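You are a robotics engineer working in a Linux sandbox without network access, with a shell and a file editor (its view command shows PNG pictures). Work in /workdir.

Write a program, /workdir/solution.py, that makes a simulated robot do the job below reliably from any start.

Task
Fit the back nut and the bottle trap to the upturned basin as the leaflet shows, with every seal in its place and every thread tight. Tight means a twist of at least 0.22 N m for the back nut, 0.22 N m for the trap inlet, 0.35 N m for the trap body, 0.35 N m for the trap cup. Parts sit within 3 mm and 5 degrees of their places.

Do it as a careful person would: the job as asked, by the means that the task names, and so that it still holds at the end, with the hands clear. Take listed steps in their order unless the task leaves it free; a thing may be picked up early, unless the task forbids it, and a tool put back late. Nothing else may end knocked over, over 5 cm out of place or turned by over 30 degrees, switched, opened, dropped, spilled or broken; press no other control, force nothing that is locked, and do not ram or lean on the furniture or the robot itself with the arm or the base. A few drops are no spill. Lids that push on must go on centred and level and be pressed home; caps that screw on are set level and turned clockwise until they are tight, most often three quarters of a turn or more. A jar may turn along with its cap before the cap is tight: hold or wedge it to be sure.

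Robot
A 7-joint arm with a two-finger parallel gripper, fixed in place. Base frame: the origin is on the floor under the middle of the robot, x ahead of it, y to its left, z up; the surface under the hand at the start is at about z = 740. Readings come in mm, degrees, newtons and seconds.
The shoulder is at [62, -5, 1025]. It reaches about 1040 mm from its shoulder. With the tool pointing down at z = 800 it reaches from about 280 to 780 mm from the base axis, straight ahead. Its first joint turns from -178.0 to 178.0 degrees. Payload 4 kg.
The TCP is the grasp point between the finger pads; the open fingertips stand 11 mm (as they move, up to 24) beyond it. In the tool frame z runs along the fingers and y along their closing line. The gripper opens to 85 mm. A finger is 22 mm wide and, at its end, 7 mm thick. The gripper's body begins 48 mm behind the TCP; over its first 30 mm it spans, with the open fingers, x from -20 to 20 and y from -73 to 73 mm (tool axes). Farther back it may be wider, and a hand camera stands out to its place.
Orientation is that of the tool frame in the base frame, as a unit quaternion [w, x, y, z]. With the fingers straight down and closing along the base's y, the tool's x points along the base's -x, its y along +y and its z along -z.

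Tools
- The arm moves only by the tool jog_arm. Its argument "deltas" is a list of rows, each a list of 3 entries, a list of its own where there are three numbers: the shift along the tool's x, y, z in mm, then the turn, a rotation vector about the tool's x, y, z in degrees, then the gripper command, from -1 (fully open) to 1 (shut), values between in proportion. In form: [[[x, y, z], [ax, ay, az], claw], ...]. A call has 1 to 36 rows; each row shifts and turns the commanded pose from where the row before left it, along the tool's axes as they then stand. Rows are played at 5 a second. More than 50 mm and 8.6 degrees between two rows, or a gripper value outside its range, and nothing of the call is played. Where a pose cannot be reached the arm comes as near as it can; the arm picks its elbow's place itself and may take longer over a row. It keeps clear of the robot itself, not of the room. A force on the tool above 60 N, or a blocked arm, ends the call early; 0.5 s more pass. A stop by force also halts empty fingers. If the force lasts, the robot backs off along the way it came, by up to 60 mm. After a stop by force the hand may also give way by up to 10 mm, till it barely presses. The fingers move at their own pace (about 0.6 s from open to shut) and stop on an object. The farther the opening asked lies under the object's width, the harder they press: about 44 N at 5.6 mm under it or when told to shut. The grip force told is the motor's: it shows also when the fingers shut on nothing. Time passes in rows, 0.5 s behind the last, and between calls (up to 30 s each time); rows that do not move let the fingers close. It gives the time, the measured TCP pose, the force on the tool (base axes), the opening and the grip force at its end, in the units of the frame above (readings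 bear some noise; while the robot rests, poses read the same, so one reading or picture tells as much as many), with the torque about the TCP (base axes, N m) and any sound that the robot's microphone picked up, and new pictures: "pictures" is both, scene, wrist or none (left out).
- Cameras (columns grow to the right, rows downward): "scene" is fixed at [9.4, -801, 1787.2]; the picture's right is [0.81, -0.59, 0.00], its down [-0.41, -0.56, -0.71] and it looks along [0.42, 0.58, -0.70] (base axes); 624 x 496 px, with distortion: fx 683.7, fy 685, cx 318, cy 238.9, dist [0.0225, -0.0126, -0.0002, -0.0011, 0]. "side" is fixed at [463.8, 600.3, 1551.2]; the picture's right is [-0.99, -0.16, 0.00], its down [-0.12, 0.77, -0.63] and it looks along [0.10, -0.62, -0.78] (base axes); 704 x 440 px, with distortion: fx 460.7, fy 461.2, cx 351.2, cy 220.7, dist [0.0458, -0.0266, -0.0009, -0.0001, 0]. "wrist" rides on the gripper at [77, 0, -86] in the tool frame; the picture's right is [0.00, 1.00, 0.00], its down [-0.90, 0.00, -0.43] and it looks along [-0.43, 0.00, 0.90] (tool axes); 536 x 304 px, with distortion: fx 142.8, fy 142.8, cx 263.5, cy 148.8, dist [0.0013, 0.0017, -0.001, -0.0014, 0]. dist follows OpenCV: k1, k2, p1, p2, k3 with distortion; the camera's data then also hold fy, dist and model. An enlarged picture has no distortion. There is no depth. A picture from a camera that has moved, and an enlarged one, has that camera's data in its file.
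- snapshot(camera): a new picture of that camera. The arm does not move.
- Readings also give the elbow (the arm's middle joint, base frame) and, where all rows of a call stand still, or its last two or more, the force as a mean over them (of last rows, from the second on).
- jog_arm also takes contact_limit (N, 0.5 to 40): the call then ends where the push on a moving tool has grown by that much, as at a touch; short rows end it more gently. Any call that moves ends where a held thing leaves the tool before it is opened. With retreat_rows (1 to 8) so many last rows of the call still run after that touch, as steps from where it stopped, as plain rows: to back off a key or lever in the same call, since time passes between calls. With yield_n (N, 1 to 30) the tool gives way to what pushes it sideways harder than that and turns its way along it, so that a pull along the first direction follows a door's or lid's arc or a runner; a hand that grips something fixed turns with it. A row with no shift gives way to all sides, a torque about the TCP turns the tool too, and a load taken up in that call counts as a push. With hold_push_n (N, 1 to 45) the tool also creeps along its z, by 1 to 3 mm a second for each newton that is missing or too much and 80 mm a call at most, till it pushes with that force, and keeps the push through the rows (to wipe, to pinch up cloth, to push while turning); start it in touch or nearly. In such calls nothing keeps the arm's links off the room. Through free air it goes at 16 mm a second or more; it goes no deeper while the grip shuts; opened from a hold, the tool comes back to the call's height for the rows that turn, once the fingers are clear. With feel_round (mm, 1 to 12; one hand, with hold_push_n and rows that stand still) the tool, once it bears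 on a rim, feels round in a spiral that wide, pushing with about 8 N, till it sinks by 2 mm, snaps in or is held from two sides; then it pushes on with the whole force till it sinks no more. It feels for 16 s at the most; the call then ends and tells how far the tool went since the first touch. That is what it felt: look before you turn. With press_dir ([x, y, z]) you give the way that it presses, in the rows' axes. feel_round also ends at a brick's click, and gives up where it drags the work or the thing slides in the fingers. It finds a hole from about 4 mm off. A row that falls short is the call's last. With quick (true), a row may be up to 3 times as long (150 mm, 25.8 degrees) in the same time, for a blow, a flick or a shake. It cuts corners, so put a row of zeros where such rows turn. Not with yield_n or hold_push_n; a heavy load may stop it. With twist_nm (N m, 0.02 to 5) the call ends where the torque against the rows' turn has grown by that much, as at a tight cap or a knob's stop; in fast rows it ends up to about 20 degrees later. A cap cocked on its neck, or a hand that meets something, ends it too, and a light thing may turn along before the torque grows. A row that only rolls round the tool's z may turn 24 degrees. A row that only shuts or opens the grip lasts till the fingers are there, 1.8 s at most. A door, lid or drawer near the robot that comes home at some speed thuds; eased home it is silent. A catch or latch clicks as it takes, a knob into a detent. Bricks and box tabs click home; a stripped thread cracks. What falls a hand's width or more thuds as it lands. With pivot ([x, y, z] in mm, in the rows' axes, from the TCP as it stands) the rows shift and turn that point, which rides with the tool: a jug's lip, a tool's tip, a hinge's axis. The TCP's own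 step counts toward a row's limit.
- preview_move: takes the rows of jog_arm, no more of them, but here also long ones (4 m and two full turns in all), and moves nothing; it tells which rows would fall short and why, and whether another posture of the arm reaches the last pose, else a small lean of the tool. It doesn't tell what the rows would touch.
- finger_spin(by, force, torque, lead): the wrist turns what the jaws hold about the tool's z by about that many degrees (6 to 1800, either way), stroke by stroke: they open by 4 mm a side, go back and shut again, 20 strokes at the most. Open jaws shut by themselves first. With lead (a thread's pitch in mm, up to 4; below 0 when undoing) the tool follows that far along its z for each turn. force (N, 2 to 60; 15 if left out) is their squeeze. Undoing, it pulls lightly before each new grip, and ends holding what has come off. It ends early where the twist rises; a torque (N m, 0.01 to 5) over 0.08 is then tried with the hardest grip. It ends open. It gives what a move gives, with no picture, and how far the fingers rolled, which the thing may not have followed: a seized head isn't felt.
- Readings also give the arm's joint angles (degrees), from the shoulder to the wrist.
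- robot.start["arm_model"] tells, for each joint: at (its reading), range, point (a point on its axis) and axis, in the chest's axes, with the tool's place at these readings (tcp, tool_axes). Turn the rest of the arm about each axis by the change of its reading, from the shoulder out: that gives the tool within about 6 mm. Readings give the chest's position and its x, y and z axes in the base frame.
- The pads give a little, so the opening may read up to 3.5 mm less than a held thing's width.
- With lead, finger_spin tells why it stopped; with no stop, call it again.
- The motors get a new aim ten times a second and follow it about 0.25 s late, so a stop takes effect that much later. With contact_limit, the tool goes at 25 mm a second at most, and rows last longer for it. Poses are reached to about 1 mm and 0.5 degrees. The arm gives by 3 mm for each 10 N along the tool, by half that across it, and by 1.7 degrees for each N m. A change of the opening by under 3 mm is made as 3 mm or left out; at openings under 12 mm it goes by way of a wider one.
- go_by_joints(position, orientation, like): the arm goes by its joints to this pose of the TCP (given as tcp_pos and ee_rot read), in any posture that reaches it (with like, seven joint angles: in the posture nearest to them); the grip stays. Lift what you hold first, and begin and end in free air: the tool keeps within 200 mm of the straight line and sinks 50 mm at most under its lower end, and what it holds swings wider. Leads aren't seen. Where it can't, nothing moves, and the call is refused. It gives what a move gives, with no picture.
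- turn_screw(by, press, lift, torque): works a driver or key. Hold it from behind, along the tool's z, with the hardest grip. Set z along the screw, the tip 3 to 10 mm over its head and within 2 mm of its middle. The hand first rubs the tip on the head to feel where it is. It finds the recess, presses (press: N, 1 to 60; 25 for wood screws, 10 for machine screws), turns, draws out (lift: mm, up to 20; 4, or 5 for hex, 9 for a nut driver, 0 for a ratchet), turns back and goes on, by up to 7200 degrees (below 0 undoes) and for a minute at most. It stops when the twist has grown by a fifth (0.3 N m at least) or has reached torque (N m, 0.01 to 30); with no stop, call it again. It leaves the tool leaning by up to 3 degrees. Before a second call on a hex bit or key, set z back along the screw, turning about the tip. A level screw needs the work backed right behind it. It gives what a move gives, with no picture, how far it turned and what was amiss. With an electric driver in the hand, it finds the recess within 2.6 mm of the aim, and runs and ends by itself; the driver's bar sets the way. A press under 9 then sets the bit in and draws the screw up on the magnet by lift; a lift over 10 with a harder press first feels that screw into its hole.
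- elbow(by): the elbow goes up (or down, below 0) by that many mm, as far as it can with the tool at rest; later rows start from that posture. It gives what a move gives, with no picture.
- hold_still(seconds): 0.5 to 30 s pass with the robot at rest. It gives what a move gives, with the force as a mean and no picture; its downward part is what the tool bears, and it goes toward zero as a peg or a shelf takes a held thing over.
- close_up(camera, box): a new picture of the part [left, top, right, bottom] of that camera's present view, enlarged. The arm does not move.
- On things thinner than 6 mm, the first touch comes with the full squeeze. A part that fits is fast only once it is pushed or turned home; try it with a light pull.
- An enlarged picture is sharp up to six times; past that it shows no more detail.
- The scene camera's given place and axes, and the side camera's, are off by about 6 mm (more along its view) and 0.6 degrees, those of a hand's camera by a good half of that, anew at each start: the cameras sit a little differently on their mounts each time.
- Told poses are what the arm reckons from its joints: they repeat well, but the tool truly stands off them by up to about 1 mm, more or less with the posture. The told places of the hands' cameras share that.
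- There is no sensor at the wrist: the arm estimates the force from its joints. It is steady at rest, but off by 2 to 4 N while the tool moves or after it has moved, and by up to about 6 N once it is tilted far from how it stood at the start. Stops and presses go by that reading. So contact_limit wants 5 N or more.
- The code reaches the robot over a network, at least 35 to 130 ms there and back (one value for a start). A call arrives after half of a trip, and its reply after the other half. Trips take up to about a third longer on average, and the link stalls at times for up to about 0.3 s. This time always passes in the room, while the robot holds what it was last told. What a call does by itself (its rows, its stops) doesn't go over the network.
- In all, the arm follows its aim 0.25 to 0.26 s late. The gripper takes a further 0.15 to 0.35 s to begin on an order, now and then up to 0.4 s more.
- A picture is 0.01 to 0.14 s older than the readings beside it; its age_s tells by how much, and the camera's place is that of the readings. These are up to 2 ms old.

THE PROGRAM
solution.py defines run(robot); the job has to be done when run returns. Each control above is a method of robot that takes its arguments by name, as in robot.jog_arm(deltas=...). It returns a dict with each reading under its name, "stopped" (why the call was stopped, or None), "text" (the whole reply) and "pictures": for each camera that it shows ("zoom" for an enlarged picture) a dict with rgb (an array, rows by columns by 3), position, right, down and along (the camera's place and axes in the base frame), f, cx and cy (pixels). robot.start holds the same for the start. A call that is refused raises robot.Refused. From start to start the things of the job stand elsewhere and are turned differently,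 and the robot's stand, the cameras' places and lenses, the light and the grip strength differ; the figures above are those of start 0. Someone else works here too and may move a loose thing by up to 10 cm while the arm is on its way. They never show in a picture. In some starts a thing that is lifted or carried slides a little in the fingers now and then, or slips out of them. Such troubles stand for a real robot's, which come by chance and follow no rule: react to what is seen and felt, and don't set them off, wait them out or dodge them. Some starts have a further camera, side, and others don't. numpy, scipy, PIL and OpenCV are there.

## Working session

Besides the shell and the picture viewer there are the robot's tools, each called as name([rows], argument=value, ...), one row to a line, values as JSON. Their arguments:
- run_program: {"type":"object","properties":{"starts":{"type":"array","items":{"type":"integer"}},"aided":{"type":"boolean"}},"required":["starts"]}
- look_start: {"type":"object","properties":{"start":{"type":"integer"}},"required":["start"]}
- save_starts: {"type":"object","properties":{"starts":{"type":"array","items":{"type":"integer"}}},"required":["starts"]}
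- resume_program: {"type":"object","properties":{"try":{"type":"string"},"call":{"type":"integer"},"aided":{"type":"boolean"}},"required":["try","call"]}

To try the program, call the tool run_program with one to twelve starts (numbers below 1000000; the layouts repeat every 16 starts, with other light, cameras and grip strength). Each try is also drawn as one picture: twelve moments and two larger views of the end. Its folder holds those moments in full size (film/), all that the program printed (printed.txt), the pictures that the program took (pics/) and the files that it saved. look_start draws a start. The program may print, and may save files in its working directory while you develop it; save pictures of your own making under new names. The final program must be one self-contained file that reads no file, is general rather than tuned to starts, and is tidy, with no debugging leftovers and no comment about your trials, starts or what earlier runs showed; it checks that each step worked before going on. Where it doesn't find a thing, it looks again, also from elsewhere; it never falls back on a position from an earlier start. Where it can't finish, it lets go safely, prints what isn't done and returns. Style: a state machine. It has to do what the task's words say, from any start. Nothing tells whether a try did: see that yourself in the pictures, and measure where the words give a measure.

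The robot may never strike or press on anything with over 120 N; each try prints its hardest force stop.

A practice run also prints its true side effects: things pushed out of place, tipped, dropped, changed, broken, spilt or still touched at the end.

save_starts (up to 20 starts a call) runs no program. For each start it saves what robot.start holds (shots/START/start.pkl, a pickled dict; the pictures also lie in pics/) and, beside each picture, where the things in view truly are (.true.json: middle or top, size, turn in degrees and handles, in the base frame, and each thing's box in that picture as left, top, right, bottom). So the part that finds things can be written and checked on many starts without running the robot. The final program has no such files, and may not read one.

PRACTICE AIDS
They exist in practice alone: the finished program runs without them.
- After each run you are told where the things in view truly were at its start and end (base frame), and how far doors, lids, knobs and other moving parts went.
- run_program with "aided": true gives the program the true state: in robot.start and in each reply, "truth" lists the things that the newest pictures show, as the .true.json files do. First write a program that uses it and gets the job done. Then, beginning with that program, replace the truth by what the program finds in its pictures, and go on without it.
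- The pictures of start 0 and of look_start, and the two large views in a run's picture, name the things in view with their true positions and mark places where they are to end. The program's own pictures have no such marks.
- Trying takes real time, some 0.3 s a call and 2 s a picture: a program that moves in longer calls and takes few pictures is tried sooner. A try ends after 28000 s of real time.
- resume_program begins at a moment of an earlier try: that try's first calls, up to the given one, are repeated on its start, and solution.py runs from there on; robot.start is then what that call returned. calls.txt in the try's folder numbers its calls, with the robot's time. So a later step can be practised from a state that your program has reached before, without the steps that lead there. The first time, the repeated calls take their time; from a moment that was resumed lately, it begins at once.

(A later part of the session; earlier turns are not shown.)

```bash
cd /workdir; cat src/a_*.py src/b_*.py src/c_*.py
```

```text
"""Fits the back nut and the bottle trap to the upturned basin.

The hand camera finds each part by fitting a solid model to the edges in its pictures. A state
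machine then takes the parts in the leaflet's order: find, grasp, place, tighten, check.
Lengths are in mm and angles in degrees.
"""
import itertools
from dataclasses import dataclass, replace
from functools import cached_property

import cv2
import numpy as np
from scipy.optimize import least_squares
from scipy.spatial.transform import Rotation

# ---------------------------------------------------------------- geometry

X, Y, Z = np.eye(3)


def unit(v):
    return v / (np.linalg.norm(v, axis=-1, keepdims=True) + 1e-9)


def level(v):
    return v * (1, 1, 0)


def wrap(angle):
    return (angle + 180) % 360 - 180


def turn(vector):
    return Rotation.from_rotvec(vector, degrees=True).as_matrix()


def heading(v):
    return np.degrees(np.arctan2(v[1], v[0]))


def towards(angle):
    return turn(angle * Z)[:, 0]


def angle_between(a, b):
    return np.degrees(np.arccos(np.clip(unit(a) @ unit(b), -1, 1)))


def swing(a, b):
    """Rotation vector of the shortest turn from direction a to direction b."""
    return unit(np.cross(a, b)) * angle_between(a, b)


def spaced(start, end, step):
    return np.linspace(start, end, max(2, int(np.linalg.norm(np.subtract(end, start)) / step) + 2))


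def grid(centre, half, step):
    """Points on a level square; the rows run along x and the columns along y."""
    ticks = np.arange(-(half // step), half // step + 1) * step
    return centre + ticks[:, None, None] * X + ticks[None, :, None] * Y


class Pose:
    """A rigid transform with position p and rotation matrix R."""

    def __init__(self, p=(0, 0, 0), R=np.eye(3)):
        self.p, self.R = np.array(p, float), np.array(R, float)

    def __matmul__(self, other):
        if isinstance(other, Pose):
            return Pose(self @ other.p, self.R @ other.R)
        return np.asarray(other) @ self.R.T + self.p

    @cached_property
    def inv(self):
        return Pose(-self.p @ self.R, self.R.T)

    @property
    def axis(self):
        return self.R[:, 2]

    @property
    def tilt(self):
        return angle_between(self.axis, Z)

    def moved(self, shift):
        return Pose(self.p + shift, self.R)

    def turned(self, vector, pivot):
        R = turn(vector)
        return Pose(pivot + R @ (self.p - pivot), R @ self.R)


def spokes(radius, step):
    a = spaced(0, 2 * np.pi, min(step / radius, 0.5))[1:]
    return np.c_[np.cos(a), np.sin(a), 0 * a]


class Solid:
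    @cached_property
    def ball(self):
        """Centre and radius of a ball that holds the solid."""
        points = self.skin(10)
        centre = (points.min(0) + points.max(0)) / 2
        return centre, np.linalg.norm(points - centre, axis=1).max() + 1


class Lathe(Solid):
    """A solid turned about the z axis of its pose from a closed profile of (radius, height) corners."""

    def __init__(self, *profile, pose=Pose()):
        self.pose = pose
        self.corners = np.array([complex(*corner) for corner in profile])
        self.sides = np.roll(self.corners, -1) - self.corners

    def gap(self, points):
        q = self.pose.inv @ points
        w = (np.hypot(q[..., 0], q[..., 1]) + 1j * q[..., 2])[..., None] - self.corners
        along = w / self.sides
        distance = np.abs(w - np.clip(along.real, 0, 1) * self.sides).min(-1)
        crossed = ((w.imag > 0) != (w.imag > self.sides.imag)) & (along.imag * self.sides.imag > 0)
        return np.where(crossed.sum(-1) % 2, -distance, distance)

    def edges(self, eye, step):
        """Points and tangents of the sharp rims, and of the outline as seen from eye."""
        eye = self.pose.inv @ eye
        points, tangents = [], []
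        for corner, side, before in zip(self.corners, self.sides, np.roll(self.sides, 1)):
            if corner.real:
                outward = spokes(corner.real, step)
                sight = outward @ eye + 1j * eye[2] - corner
                kept = (abs(np.angle(side / before, deg=True)) > 50) | ((sight / side).imag * (sight / before).imag < 0)
                points.append(corner.real * outward[kept] + corner.imag * Z)
                tangents.append(np.cross(Z, outward[kept]))
            if side.imag > max(2, abs(side.real) / 2):
                grazing = (corner.real + (eye[2] - corner.imag) * side.real / side.imag) / (np.linalg.norm(level(eye)) + 1e-6)
                for half in np.degrees(np.arccos([grazing])) * (-1, 1) if abs(grazing) < 0.7 else ():
                    start, line = (w.real * towards(heading(eye) + half) + w.imag * Z for w in (corner, side))
                    points.append(spaced(start, start + line, step))
                    tangents.append(np.broadcast_to(unit(line), points[-1].shape))
        return self.pose @ np.vstack(points), np.vstack(tangents) @ self.pose.R.T

    def skin(self, step):
        section = np.concatenate([spaced(a, a + side, step)[:-1] for a, side in zip(self.corners, self.sides)])
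        return self.pose @ np.vstack([w.real * spokes(w.real, step) + w.imag * Z for w in section if w.real > 1])


def tube(outer, inner, bottom, top, pose=Pose()):
    return Lathe((inner, bottom), (outer, bottom), (outer, top), (inner, top), pose=pose)


@dataclass
class Block(Solid):
    """A box between two corners in the frame of its pose."""
    low: tuple
    high: tuple
    pose: Pose = Pose()

    def gap(self, points):
        q = self.pose.inv @ points
        excess = np.maximum(q - self.high, self.low - q)
        return np.linalg.norm(np.maximum(excess, 0), axis=-1) + np.minimum(excess.max(-1), 0)

    def edges(self, eye, step):
        corners = np.array(list(itertools.product(*zip(self.low, self.high))), float)
        lines = [spaced(a, b, step) for a, b in itertools.combinations(corners, 2) if np.count_nonzero(a - b) == 1]
        tangents = [np.broadcast_to(unit(line[-1] - line[0]), line.shape) for line in lines]
        return self.pose @ np.vstack(lines), np.vstack(tangents) @ self.pose.R.T

    def skin(self, step):
        q = np.array(list(itertools.product(*(spaced(a, b, step) for a, b in zip(self.low, self.high)))))
        return self.pose @ q[(np.isclose(q, self.low) | np.isclose(q, self.high)).any(1)]


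def gap(solids, pose, points):
    """Signed distance from points to solids that stand at pose."""
    local = pose.inv @ points
    return np.minimum.reduce([solid.gap(local) for solid in solids])


def skin(solids, step):
    return np.vstack([solid.skin(step) for solid in solids])


def outline(solids, pose, eye, step, screens=()):
    """Points and tangents of the edges seen from eye; screens are other (solids, pose) in the way."""
    points, tangents = map(np.vstack, zip(*(solid.edges(pose.inv @ eye, step) for solid in solids)))
    points, tangents = pose @ points, tangents @ pose.R.T
    rays = points[:, None] + unit(eye - points)[:, None] * np.r_[1:5, 5:75:2.5][:, None]
    seen = np.all([gap(*body, rays).min(1) > -0.2 for body in [(solids, pose), *screens]], axis=0)
    return points[seen], tangents[seen]


# ---------------------------------------------------------------- the things of the job

@dataclass(frozen=True)
class Paint:
    """A colour relative to the basin's white: shares of red, green and blue, and a range of brightness."""
    shares: tuple = (0.335, 0.335, 0.33)
    spread: float = 0.045
    darkest: float = 0.15
    brightest: float = 9.0

    def likeness(self, rgb):
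        distance = np.linalg.norm(rgb / (rgb.sum(-1, keepdims=True) + 1e-3) - self.shares, axis=-1)
        bright = rgb.max(-1)
        return np.exp(-0.5 * (distance / self.spread) ** 2) * (bright > self.darkest) * (bright < self.brightest)


CHROME = Paint(darkest=0.05)
BRASS = Paint((0.49, 0.375, 0.135), 0.055)
WOOD = Paint((0.42, 0.34, 0.24), 0.04)


@dataclass(frozen=True, eq=False)
class Part:
    """A part in its own frame: the origin is the middle of its foot as it is fitted, and z points up."""
    name: str
    solids: tuple
    paint: Paint
    seat: float                 # height of its foot over the table once it is fitted
    grip_width: float           # its width where the fingers take it from above
    grip_level: float           # height of the fingertips over its foot in that grasp
    clarity: float              # the share of its outline that shows as edges in a close picture
    two_way: bool = False       # either face may be up
    torque: float = 0           # N m with which it is screwed tight; 0 for a loose fit
    run_in: float = 0           # how far its thread draws it down
    soft: bool = False
    thin: bool = False          # too limp to be held from outside, so its wall is pinched

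    @cached_property
    def corners(self):
        return self.solids[0].corners

    @cached_property
    def height(self):
        return self.corners.imag.max()

    @cached_property
    def radius(self):
        return self.corners.real.max()

    @cached_property
    def bore(self):
        return self.corners.real.min()

    @cached_property
    def middle(self):
        return self.height / 2 * Z

    @cached_property
    def skin(self):
        return skin(self.solids, 5)

    @cached_property
    def flat(self):
        return self.height < self.radius

    @cached_property
    def wall(self):
        """Points inside its wall, which show its colour from any side."""
        radius = (self.radius + self.bore) / 2
        return radius * spokes(radius, 3) + self.middle


OUTLET_LEVEL, OUTLET_REACH = 35.0, 50.0

BLACK = Part('black washer', (tube(28, 21, 0, 8),), Paint(darkest=0.1, brightest=0.36), 70, 55, 0.5, 0.48, two_way=True)
WHITE = Part('white washer', (tube(28, 21, 0, 4),), Paint(darkest=0.72), 78, 55, 0, 0.6, two_way=True)
NUT = Part('back nut', (Lathe((20.6, 0), (28.2, 0), (28.2, 2.5), (26.6, 3), (26.6, 15), (20.6, 15)),),
           BRASS, 82, 54, 4, 0.28, torque=0.4, run_in=7)
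BLUE = Part('blue seal', (Lathe((12.4, 0), (15, 0), (16.5, 7), (19.4, 7), (19.4, 11), (12.4, 11)),),
            Paint((0.17, 0.29, 0.54), 0.08), 108, 38, 3, 0.5, soft=True)
INLET = Part('trap inlet', (Lathe((21, 0), (26.8, 0), (26.8, 19), (16, 20), (16, 47), (12.8, 47), (12.8, 14), (21, 14)),),
             CHROME, 103, 54, 5, 0.31, torque=0.4, run_in=7)
RED = Part('red seal', (tube(22, 16.6, 0, 5),), Paint((0.58, 0.23, 0.19), 0.07), 123, 43, 0, 0.5, two_way=True, thin=True)
BODY = Part('trap body', (Lathe((16.5, 0), (27.5, 1), (27.5, 55), (24, 55), (24, 70), (21.2, 70), (21.2, 29)),
                          tube(14.5, 12, 24, OUTLET_REACH, Pose(OUTLET_LEVEL * Z, turn(90 * Y)))),
            CHROME, 128, 47.5, 56.5, 0.22, torque=0.5, run_in=5)
DIP = Part('dip tube', (tube(16, 13.4, 0, 60),), Paint(darkest=0.55), 157, 31.5, 42, 0.6, two_way=True)
GREEN = Part('green seal', (tube(29, 25, 0, 4),), Paint((0.24, 0.46, 0.3), 0.055), 183, 57, 0, 0.5, two_way=True, thin=True)
CUP = Part('trap cup', (Lathe((25, 0), (29.1, 0), (29.1, 37), (24.5, 45.5), (0, 48), (0, 44), (25, 40)),),
           CHROME, 187, 58, 20, 0.2, torque=0.5, run_in=5)
LEAFLET_ORDER = (BLACK, WHITE, NUT, BLUE, INLET, RED, BODY, DIP, GREEN, CUP)

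STUB_TOP = 114.7
STUB_BORE = (tube(16.2, 0, 0, 0.01),)
STUB = tube(20.5, 16.2, 70, STUB_TOP)
CLAMPS = tuple(Block((115, -11.5, 0), (154.5, 11.5, 37), Pose(R=turn(angle * Z))) for angle in (45, 135, 225, 315))
BASIN_MARKS = (tube(128, 0, 0, 4), STUB)
BASIN = (Lathe((0, 0), (128, 0), (128, 5), (122, 6), (114, 33), (92, 57), (52, 70), (0, 70)), STUB, *CLAMPS)
SHEET = Block((0, -210, -297), (1, 210, 0), Pose((38, 0, 265), turn(26.8 * Y)))
LEAFLET = (Block(SHEET.low, (12, 210, 0), SHEET.pose), Block((-96, -210, 0), (96, 210, 3)))
BOARD_TOP, PEDESTAL_TOP = 12.0, 20.0
PEDESTALS = {BLACK: (-90, -50, 0), WHITE: (0, 50, 0), RED: (-90, 50, 0), GREEN: (90, -50, 0)}
BOARD = (Block((-130, -90, 0), (130, 90, 12)),
         *(Lathe((0, 12), (ring.radius - 2.4, 12), (ring.radius - 2.4, 20), (ring.bore - 2.6, 20), (ring.bore - 2.6, 23),
                 (0, 23), pose=Pose(place)) for ring, place in PEDESTALS.items()))


# ---------------------------------------------------------------- vision

PLANAR = (1, 1, 0, 0, 0, 1)
UPRIGHT = (1, 1, 1, 0, 0, 1)
FREE = (1, 1, 1, 1, 1, 1)


class Picture:
    """An undistorted picture with its camera's pose."""

    def __init__(self, shot, correction=Pose()):
        self.rgb = shot['rgb']
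        self.pose = Pose(shot['position'], np.c_[shot['right'], shot['down'], shot['along']]) @ correction
        self.f, self.centre = shot['f'], np.array([shot['cx'], shot['cy']])

    def project(self, points):
        q = self.pose.inv @ points
        return (self.f * q[..., :2] / np.maximum(q[..., 2:], 1) + self.centre).astype(np.float32)

    def shows(self, points):
        uv = self.project(points)
        return ((uv > 2) & (uv < np.subtract(self.rgb.shape[1::-1], 3))).all(-1)

    def pixel_size(self, point):
        return (self.pose.inv @ point)[2] / self.f

    def sample(self, image, points):
        """Values of an image of this picture's size at a two-dimensional array of points."""
        return cv2.remap(image, self.project(points), None, cv2.INTER_LINEAR)

    @cached_property
    def edge_field(self):
        """Edge strength from 0 to 1 times the doubled normal direction; soft shadows are left out."""
        image = cv2.GaussianBlur(np.sqrt(self.rgb.astype(np.float32) + 10), (0, 0), 1.1)
        image = image @ np.float32([[0.33, 0.5, 0], [0.34, -0.5, 0.4], [0.33, 0, -0.4]])
        slopes = [cv2.Sobel(image, -1, *order) * 50 + 128 for order in ((1, 0), (0, 1))]
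        gx, gy = [s - cv2.medianBlur(np.clip(s + 0.5, 0, 255).astype(np.uint8), 13) for s in slopes]
        doubled = cv2.GaussianBlur(np.dstack([(gx ** 2 - gy ** 2).sum(2), (2 * gx * gy).sum(2)]), (0, 0), 0.6)
        strength = np.sqrt(np.linalg.norm(doubled, axis=2)) + 1e-3
        scale = cv2.dilate(strength, np.ones((7, 7))) + 3.5 * max(np.percentile(strength, 30), 2)
        return doubled / (strength * scale)[..., None]

    @cached_property
    def busy(self):
        """From 0 where the picture is plain to 1 at clear edges."""
        return cv2.dilate(np.clip(np.linalg.norm(self.edge_field, axis=2) * 4 - 1.8, 0, 1), np.ones((3, 3)))

    def doubled_normals(self, points, tangents):
        tx, ty = unit(self.project(points + tangents) - self.project(points)).T
        return np.c_[ty ** 2 - tx ** 2, -2 * tx * ty]

    def match(self, points, tangents, reach):
        """For each outline point: the direction across the edge, the offset of the best edge, its strength."""
        across = unit(np.cross(tangents, points - self.pose.p))
        offsets = np.linspace(-1, 1, 25) * max(reach, self.pixel_size(points.mean(0)))
        field = self.sample(self.edge_field, points[:, None] + across[:, None] * offsets[:, None])
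        response = np.einsum('nkc,nc->nk', field, self.doubled_normals(points, tangents))
        response = np.maximum(cv2.blur(response, (1, 5)), 0)
        best = (response * (1 - 0.3 * np.abs(offsets) / offsets[-1])).argmax(1)
        return across, offsets[best], response[np.arange(len(best)), best]

    def scan(self, points, tangents, shifts, spread):
        """Summed edge support of an outline for each of many shifts, and how many of its points are in view."""
        key = 'spread%d' % spread
        if key not in self.__dict__:
            angles = np.arange(12) * np.pi / 6
            maps = np.maximum(self.edge_field @ np.float32([np.cos(angles), np.sin(angles)]), 0) ** 2
            maps = np.dstack([cv2.dilate(m, np.ones((2 * spread + 1,) * 2)) for m in np.moveaxis(maps, 2, 0)])
            self.__dict__[key] = np.pad(maps, ((1, 1), (1, 1), (0, 0)), constant_values=np.nan)
        maps = self.__dict__[key]
        normals = self.doubled_normals(points, tangents)
        bins = np.rint(np.arctan2(normals[:, 1], normals[:, 0]) * 6 / np.pi).astype(int) % 12
        q = np.float32(self.pose.inv @ points) + np.float32(shifts @ self.pose.R)[:, None]
        u, v = [np.clip(self.f * q[..., k] / np.maximum(q[..., 2], 1) + self.centre[k] + 1.5, 0, maps.shape[1 - k] - 1).astype(int)
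                for k in (0, 1)]
        values = maps[v, u, bins]
        return np.nansum(values, 1), np.isfinite(values).sum(1)


def visible_edges(solids, pose, picture, step, screens):
    points, tangents = outline(solids, pose, picture.pose.p, step, screens)
    seen = picture.shows(points)
    return points[seen], tangents[seen]


def robust_solve(rows, offsets, weights, stiffness, scale):
    """Least squares that plays down the offsets that do not agree with the rest."""
    step = np.zeros(rows.shape[1])
    for attempt in range(4):
        w = weights / (1 + ((offsets - rows @ step) / (scale * (1 if attempt else 3))) ** 2)
        step = np.linalg.solve(rows.T * w @ rows + np.diag(stiffness), rows.T * w @ offsets)
    return step


def support(solids, pose, pictures, step=2.0, screens=()):
    """The share of the outline that lies on edges, and the outline's length per picture."""
    strengths = [np.zeros(1)]
    for picture in pictures:
        points, tangents = visible_edges(solids, pose, picture, step, screens)
        if len(points):
            strengths.append(picture.match(points, tangents, 0.45)[2])
    strengths = np.concatenate(strengths)
    return np.mean(strengths ** 2), len(strengths) * step / len(pictures)


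def refine(solids, pose, pictures, freedom, reaches=(3, 2, 1.2, 0.8), step=2.0, screens=(), frame=np.eye(3)):
    """Draws the outline onto the edges; freedom names the shifts and turns allowed, in the axes of frame."""
    stiffness = np.where(freedom, [0.1, 0.1, 0.1, 0.01, 0.01, 0.01], 1e9)
    for reach in reaches:
        views = [(picture, *visible_edges(solids, pose, picture, step, screens)) for picture in pictures]
        views = [(points, *picture.match(points, tangents, reach)) for picture, points, tangents in views if len(points)]
        if not views:
            break
        points, across, offsets, strengths = map(np.concatenate, zip(*views))
        pivot = points.mean(0)
        rows = np.c_[across @ frame, np.radians(np.cross(points - pivot, across)) @ frame]
        change = robust_solve(rows, offsets, strengths ** 2, stiffness, reach / 3)
        pose = pose.turned(frame @ change[3:], pivot).moved(frame @ change[:3])
    return pose


def search(solids, poses, pictures, shifts, pitch, step=4.0, screens=(), keep=3):
    """The best few of the given poses, each moved by the one of the shifts at which it finds most edges."""
    shifts = np.reshape(shifts, (-1, 3))
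    found = []
    for pose in poses:
        total, count, expected = np.zeros(len(shifts)), np.zeros(len(shifts)), 1
        for picture in pictures:
            points, tangents = outline(solids, pose, picture.pose.p, step, screens)
            if len(points):
                spread = round(0.55 * pitch * picture.f / np.linalg.norm(points.mean(0) - picture.pose.p))
                summed, seen = picture.scan(points, tangents, shifts, int(np.clip(spread, 1, 6)))
                total, count, expected = total + summed, count + seen, max(expected, len(points))
        scores = total / np.maximum(count, 0.8 * expected)
        found.append((scores.max(), pose.moved(shifts[scores.argmax()])))
    return [pose for _, pose in sorted(found, key=lambda item: -item[0])[:keep]]


def best_fit(solids, poses, pictures, freedom, reaches, step):
    """Refines each pose and returns the best with its support."""
    fits = [refine(solids, pose, pictures, freedom, reaches, step) for pose in poses]
    return max(((pose, support(solids, pose, pictures, step)[0]) for pose in fits), key=lambda fit: fit[1])


def calibrate(pictures, sightings, height):
    """From sightings of one point of known height: its place and the error of the camera's mount."""
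    def misfit(x):
        place, correction = np.r_[x[:2], height], Pose(x[2:5], turn(x[5:]))
        errors = []
        for picture, sighting in zip(pictures, sightings):
            local = picture.pose.inv @ sighting
            error = correction @ local - picture.pose.inv @ place
            errors.append(error - 0.7 * (error @ unit(local)) * unit(local))
        return np.concatenate([*errors, 0.04 * x[2:5], 0.3 * x[5:]])

    x = least_squares(misfit, np.r_[np.mean(sightings, axis=0)[:2], np.zeros(6)], loss='soft_l1', f_scale=0.4).x
    return np.r_[x[:2], height], Pose(x[2:5], turn(x[5:])), np.sqrt(np.mean(misfit(x) ** 2))
```

```bash
cd /workdir; cat src/d_*.py
```

```text
# ---------------------------------------------------------------- what is known of the room

def disc(radius, hole=-1):
    """An averaging kernel in the form of a disc or a ring; sizes in cells."""
    distance = np.linalg.norm(grid(np.zeros(3), np.ceil(radius), 1), axis=-1)
    kernel = np.float32((distance <= radius) & (distance > hole))
    return kernel / kernel.sum()


def attitudes(part, thorough):
    """The ways a part may be turned: how it rests on a flat top or, if thorough, how it may lean on something."""
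    if part is BODY:
        rolls = range(0, 360, 30) if thorough else (90, 270)
        upright = [turn(yaw * Z) @ turn(tilt * X) for tilt in (0, 180) for yaw in range(0, 360, 20)]
        return upright + [turn(yaw * Z) @ turn(90 * Y) @ turn(roll * Z) for yaw in range(0, 360, 10) for roll in rolls]
    tilts = range(12, 180, 12) if thorough else (0, 180) if part.flat else (0, 90, 180)
    return [turn(yaw * Z) @ turn(tilt * Y) for tilt in tilts if tilt <= 96 or not part.two_way
            for yaw in np.linspace(0, 360, 1 + int(31 * np.sin(np.radians(tilt))), endpoint=False)]


@dataclass
class Fit:
    """A part's model laid over pictures: the share of its outline that lies on edges, and the outline's length."""
    part: Part
    pose: Pose
    share: float
    length: float
    colour: float

    @property
    def weight(self):
        return (self.share - 0.08) * self.length


class Room:
    """Where the fixed things and the parts were last seen."""
    CELL = 4

    def __init__(self):
        self.table = 740.0
        self.basin = self.leaflet = self.board = None
        self.white = np.full(3, 175.0)
        self.loose = {}
        self.fitted = {}

    def bodies(self, without=()):
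        """Everything known, as pairs of solids and pose."""
        fixed = [(BASIN, self.basin), (LEAFLET, self.leaflet), (BOARD, self.board)]
        parts = [(part.solids, pose) for part, pose in {**self.loose, **self.fitted}.items() if part not in without]
        return [(solids, pose) for solids, pose in fixed + parts if pose is not None]

    def stack(self, without=()):
        return [(BASIN[:2], self.basin)] + [(p.solids, pose) for p, pose in self.fitted.items() if p not in without]

    def gaps(self, balls, without=()):
        """Distances from balls (x, y, z, radius) to the table and then to each solid near them."""
        points, radii = balls[:, :3], balls[:, 3]
        gaps = [(points[:, 2] - radii).min() - self.table]
        for solids, pose in self.bodies(without):
            for solid in solids:
                centre, radius = solid.ball
                near = np.linalg.norm(points - pose @ centre, axis=1) < radius + radii + 25
                if near.any():
                    gaps.append((solid.gap(pose.inv @ points[near]) - radii[near]).min())
        return np.array(gaps)

    def stack_top(self):
        return self.table + max([STUB_TOP] + [part.seat + part.height for part in self.fitted])

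    def ground(self, points):
        """The height of the table or of the basin's dome under points."""
        dome = BASIN[0].corners[:1:-1]
        radius = np.linalg.norm(level(points - self.basin.p), axis=-1)
        return self.table + np.interp(radius, dome.real, dome.imag, right=0)

    def goal(self, part):
        """Where a part belongs; the body's outlet points to the right, midway between two clamps."""
        return self.basin @ Pose(part.seat * Z, turn(-90 * Z))

    def cells(self, height):
        cells = grid((650, 0, height), 760, self.CELL)
        return cells + self.ground(cells)[..., None] * Z

    def likeness(self, paint, picture):
        return np.float32(paint.likeness(picture.rgb / self.white))

    def top_view(self, paint, pictures, height):
        return np.max([picture.sample(self.likeness(paint, picture), self.cells(height)) for picture in pictures], axis=0)

    def colour_at(self, pictures, points):
        return np.median(np.vstack([p.sample(p.rgb, points[None])[0][p.shows(points)] for p in pictures]), axis=0)

    def find_basin(self, pictures):
        start = Pose((650, 0, self.table))
        poses = search(BASIN_MARKS, [start], pictures, grid(np.zeros(3), 400, 4), 4, 6)
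        pose, share = best_fit(BASIN_MARKS, poses, pictures, PLANAR, (6, 4, 3), 3)
        if share < 0.2:
            return
        turned = [pose.turned(angle * Z, pose.p) for angle in range(-44, 45, 2)]
        pose = max(turned, key=lambda candidate: support(CLAMPS, candidate, pictures, 4)[0])
        self.basin = refine((*CLAMPS, STUB), pose, pictures, PLANAR, (4, 3, 2))
        self.white = self.colour_at(pictures, self.basin @ (70 * spokes(70, 5) + 65 * Z))

    def find_leaflet(self, pictures):
        behind = self.basin.p + 290 * X
        poses = [Pose(behind, turn(angle * Z)) for angle in np.arange(-24, 25, 1.5)]
        poses = search((SHEET,), poses, pictures, grid(np.zeros(3), 200, 5), 5, 14, keep=6)
        pose, share = best_fit((SHEET,), poses, pictures, PLANAR, (8, 5, 3), 6)
        if share > 0.3:
            self.leaflet = pose

    def find_board(self, pictures):
        wood = cv2.morphologyEx(np.uint8(self.top_view(WOOD, pictures, 12) > 0.5), cv2.MORPH_CLOSE, np.ones((5, 5)))
        wood = cv2.filter2D(np.float32(wood), -1, disc(80 / self.CELL))
        wood *= np.linalg.norm(self.cells(0) - self.basin.p, axis=-1) < 700
        if wood.max() < 0.4:
            return
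        centre = self.cells(0)[np.unravel_index(wood.argmax(), wood.shape)]
        poses = [Pose(centre, turn(angle * Z)) for angle in range(0, 180, 3)]
        poses = search(BOARD[:1], poses, pictures, grid(np.zeros(3), 80, 5), 5, 14)
        poses += [pose.turned(180 * Z, pose.p) for pose in poses]
        pose, share = best_fit(BOARD, poses, pictures, PLANAR, (6, 4, 3), 4)
        if share > 0.22:
            self.board = pose

    def unexplained(self, picture, part):
        """Which pixels do not belong to another known thing; what the part may lie on is left in."""
        mask = np.ones(picture.rgb.shape[:2], np.float32)
        beds = (*BOARD, BASIN[0]) if part.flat and part is not WHITE else BOARD
        for solids, pose in self.bodies([part]):
            for solid in (solid for solid in solids if not any(solid is bed for bed in beds)):
                points = pose @ solid.skin(25)
                uv = picture.project(points[(picture.pose.inv @ points)[:, 2] > 40])
                if len(uv) > 2:
                    cv2.fillConvexPoly(mask, cv2.convexHull(np.int32(uv)), 0)
        return cv2.erode(mask, np.ones((7, 7)))

    def likely_places(self, part, pictures):
        """Places, best first, where something of the part's colour and size stands alone and unaccounted for."""
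        cells = self.cells(15 if part.flat else 28)
        cue = np.zeros(cells.shape[:2], np.float32)
        if part.flat:
            kernel = disc(part.radius / self.CELL + 0.5, part.bore / self.CELL - 0.5)
            around = disc(part.bore / self.CELL - 1)
        else:
            kernel, around = disc(28 / self.CELL), disc(80 / self.CELL, 55 / self.CELL)
        for picture in pictures:
            image = self.likeness(part.paint, picture) * picture.busy * self.unexplained(picture, part)
            view = picture.sample(cv2.blur(image, (2, 2)), cells)
            cue = np.maximum(cue, cv2.filter2D(view, -1, kernel) - 0.8 * cv2.filter2D(view, -1, around))
        reach = np.linalg.norm(level(cells), axis=-1)
        cue *= (reach > 280) & (reach < 1050) & (cells[..., 0] > 170)
        peaks = np.argwhere((cue == cv2.dilate(cue, np.ones((19, 19)))) & (cue > 0.06))
        places = [cells[peak] for peak in sorted(map(tuple, peaks), key=lambda peak: -cue[peak])]
        if self.board and part in PEDESTALS:
            peg = self.board @ PEDESTALS[part] + PEDESTAL_TOP * Z
            places.sort(key=lambda place: np.linalg.norm(level(place - peg)) > 25)
        return places

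    def resting(self, part, R, place):
        """The pose of a part turned by R with its middle over a place and its lowest point on the ground."""
        pose = Pose(-R @ part.middle, R)
        return pose.moved(level(place) + (self.ground(place) - (pose @ part.skin)[:, 2].min()) * Z)

    def fit(self, part, poses, pictures, shifts):
        """The best fit of a part near any of the poses."""
        screens = self.stack([part])
        poses = search(part.solids, poses, pictures, shifts, 2.4, screens=screens, keep=4)
        poses = [refine(part.solids, pose, pictures, FREE, (2.5, 1.5, 1), 3, screens) for pose in poses]
        fits = [self.judge(part, pose, pictures) for pose in poses]
        return max(fits, key=lambda fit: fit.weight)

    def judge(self, part, pose, pictures):
        share, length = support(part.solids, pose, pictures, 2, self.stack([part]))
        colour = np.mean([picture.sample(self.likeness(part.paint, picture), pose @ part.wall[None]) for picture in pictures])
        clash = min(gap(solids, place, pose @ part.skin).min() for solids, place in self.stack([part]))
        sunk = self.table - (pose @ part.skin)[:, 2].min()
        return Fit(part, pose, share if colour > 0.25 and clash > -4 and sunk < 4 else 0, length, colour)

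    def come_to_rest(self, fit, pictures):
        """Takes the errors in height and tilt out of a fit that is close to a way in which the part can rest."""
        part, pose = fit.part, fit.pose
        middle = pose @ part.middle
        if part.two_way and pose.tilt > 90:
            pose = pose.turned(180 * pose.R[:, 0], middle)
        axis = min([Z, -Z] + ([] if part.flat else [unit(level(pose.axis))]), key=lambda v: angle_between(v, pose.axis))
        rest = pose.turned(swing(pose.axis, axis), middle)
        heights = self.table + np.array([0, BOARD_TOP, PEDESTAL_TOP] if part.flat else [0]) - (rest @ part.skin)[:, 2].min()
        rest = rest.moved(min(heights, key=abs) * Z)
        if angle_between(axis, pose.axis) < 8 and min(np.abs(heights)) < 3.5:
            lying = abs(axis[2]) < 0.5
            freedom, frame = ((1, 1, 0, 1, 0, 1), turn(heading(axis) * Z)) if lying else (PLANAR, np.eye(3))
            rest = refine(part.solids, rest, pictures, freedom, (2, 1.2, 0.8), 2, self.stack([part]), frame)
            if self.judge(part, rest, pictures).share > 0.8 * fit.share:
                return rest
        return refine(part.solids, pose, pictures, FREE, (1, 0.8), 2, self.stack([part]))

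    def recognise(self, parts, pictures, place):
        """Finds out which of the parts lies at a place and how, and notes it. Returns that part or None."""
        uneven = self.gaps(np.array([[*place, 0]]), LEAFLET_ORDER)[1:].min(initial=99) < 35
        shifts = grid(np.zeros(3), 29, 2.4) + np.arange(0, 25 if uneven else 1, 4)[:, None, None, None] * Z
        fits = []
        for thorough in (False, True):
            for part in parts:
                poses = [self.resting(part, R, place) for R in attitudes(part, thorough)]
                fits.append(self.fit(part, poses, pictures, shifts))
            best = max(fits, key=lambda fit: fit.weight)
            if best.share > best.part.clarity * (0.6 if thorough else 0.8):
                self.loose[best.part] = self.come_to_rest(best, pictures)
                return best.part
        return None

    def on_peg(self, part):
        pose = self.loose[part]
        return pose.tilt < 4 and abs(pose.p[2] - self.table - PEDESTAL_TOP) < 1.8 and self.ground(pose.p) == self.table

    def confirm(self, part, picture, screens):
        """Whether a last picture from close by shows the part where it was seen; corrects its place a little."""
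        screens, before = screens + self.stack(), self.loose[part]
        pose = search(part.solids, [before], [picture], grid(np.zeros(3), 9, 1.5), 1.5, 3, screens)[0]
        pose = refine(part.solids, pose, [picture], (1, 1, 0, 0, 0, 0), (1.5, 1, 0.8), 2, screens)
        if support(part.solids, pose, [picture], 2, screens)[0] < 0.5 * part.clarity or np.linalg.norm(pose.p - before.p) > 4:
            return False
        self.loose[part] = pose if part.flat else before.moved((pose.p - before.p) / 2)
        return True

    def in_hand(self, part, expected, picture, tool, screens):
        """The pose of a held part, which may have slid or pivoted between the pads; None if it is not seen."""
        if part.soft:
            return expected
        pads = tool @ (12 * Z)
        shifts = grid(np.zeros(3), 12, 1.5)[..., (0, 2, 1)] @ tool.R.T
        poses = [expected.turned(angle * tool.R[:, 1], pads) for angle in range(-30, 31, 5)]
        poses = [expected, *search(part.solids, poses, [picture], shifts, 1.5, 3, screens)]
        poses = [refine(part.solids, pose, [picture], FREE if part.thin else (1, 0, 1, 0, 1, 0), (2, 1.2, 0.8), 2, screens, tool.R)
                 for pose in poses]
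        shares = np.array([support(part.solids, pose, [picture], 2, screens)[0] for pose in poses])
        shares[0] *= 1.15
        return poses[shares.argmax()] if shares.max() > 0.5 * part.clarity else None

    def on_stack(self, part, pictures):
        """The pose of a part that is in its place or hangs on the stack over it; None if it is not there."""
        goal = self.goal(part)
        yaws = range(0, 360, 15) if part is BODY else (0,)
        level_poses = [goal.turned(yaw * Z, goal.p) for yaw in yaws]
        leaning = [goal.turned(tilt * towards(yaw), goal @ part.middle) for tilt in (10, 20, 30, 42) for yaw in range(0, 360, 20)]
        lifts = np.arange(0, self.stack_top() + 14 - goal.p[2], 2.4)
        fits = [self.fit(part, level_poses, pictures, np.arange(0, part.run_in + 2, 1.5)[:, None] * Z)]
        if fits[0].share < 0.7 * part.clarity:
            shifts = grid(np.zeros(3), 17, 2.4) + lifts[:, None, None, None] * Z
            fits.append(self.fit(part, level_poses + leaning, pictures, shifts))
        best = max(fits, key=lambda fit: fit.weight)
        return best.pose if best.share > 0.5 * part.clarity else None
```

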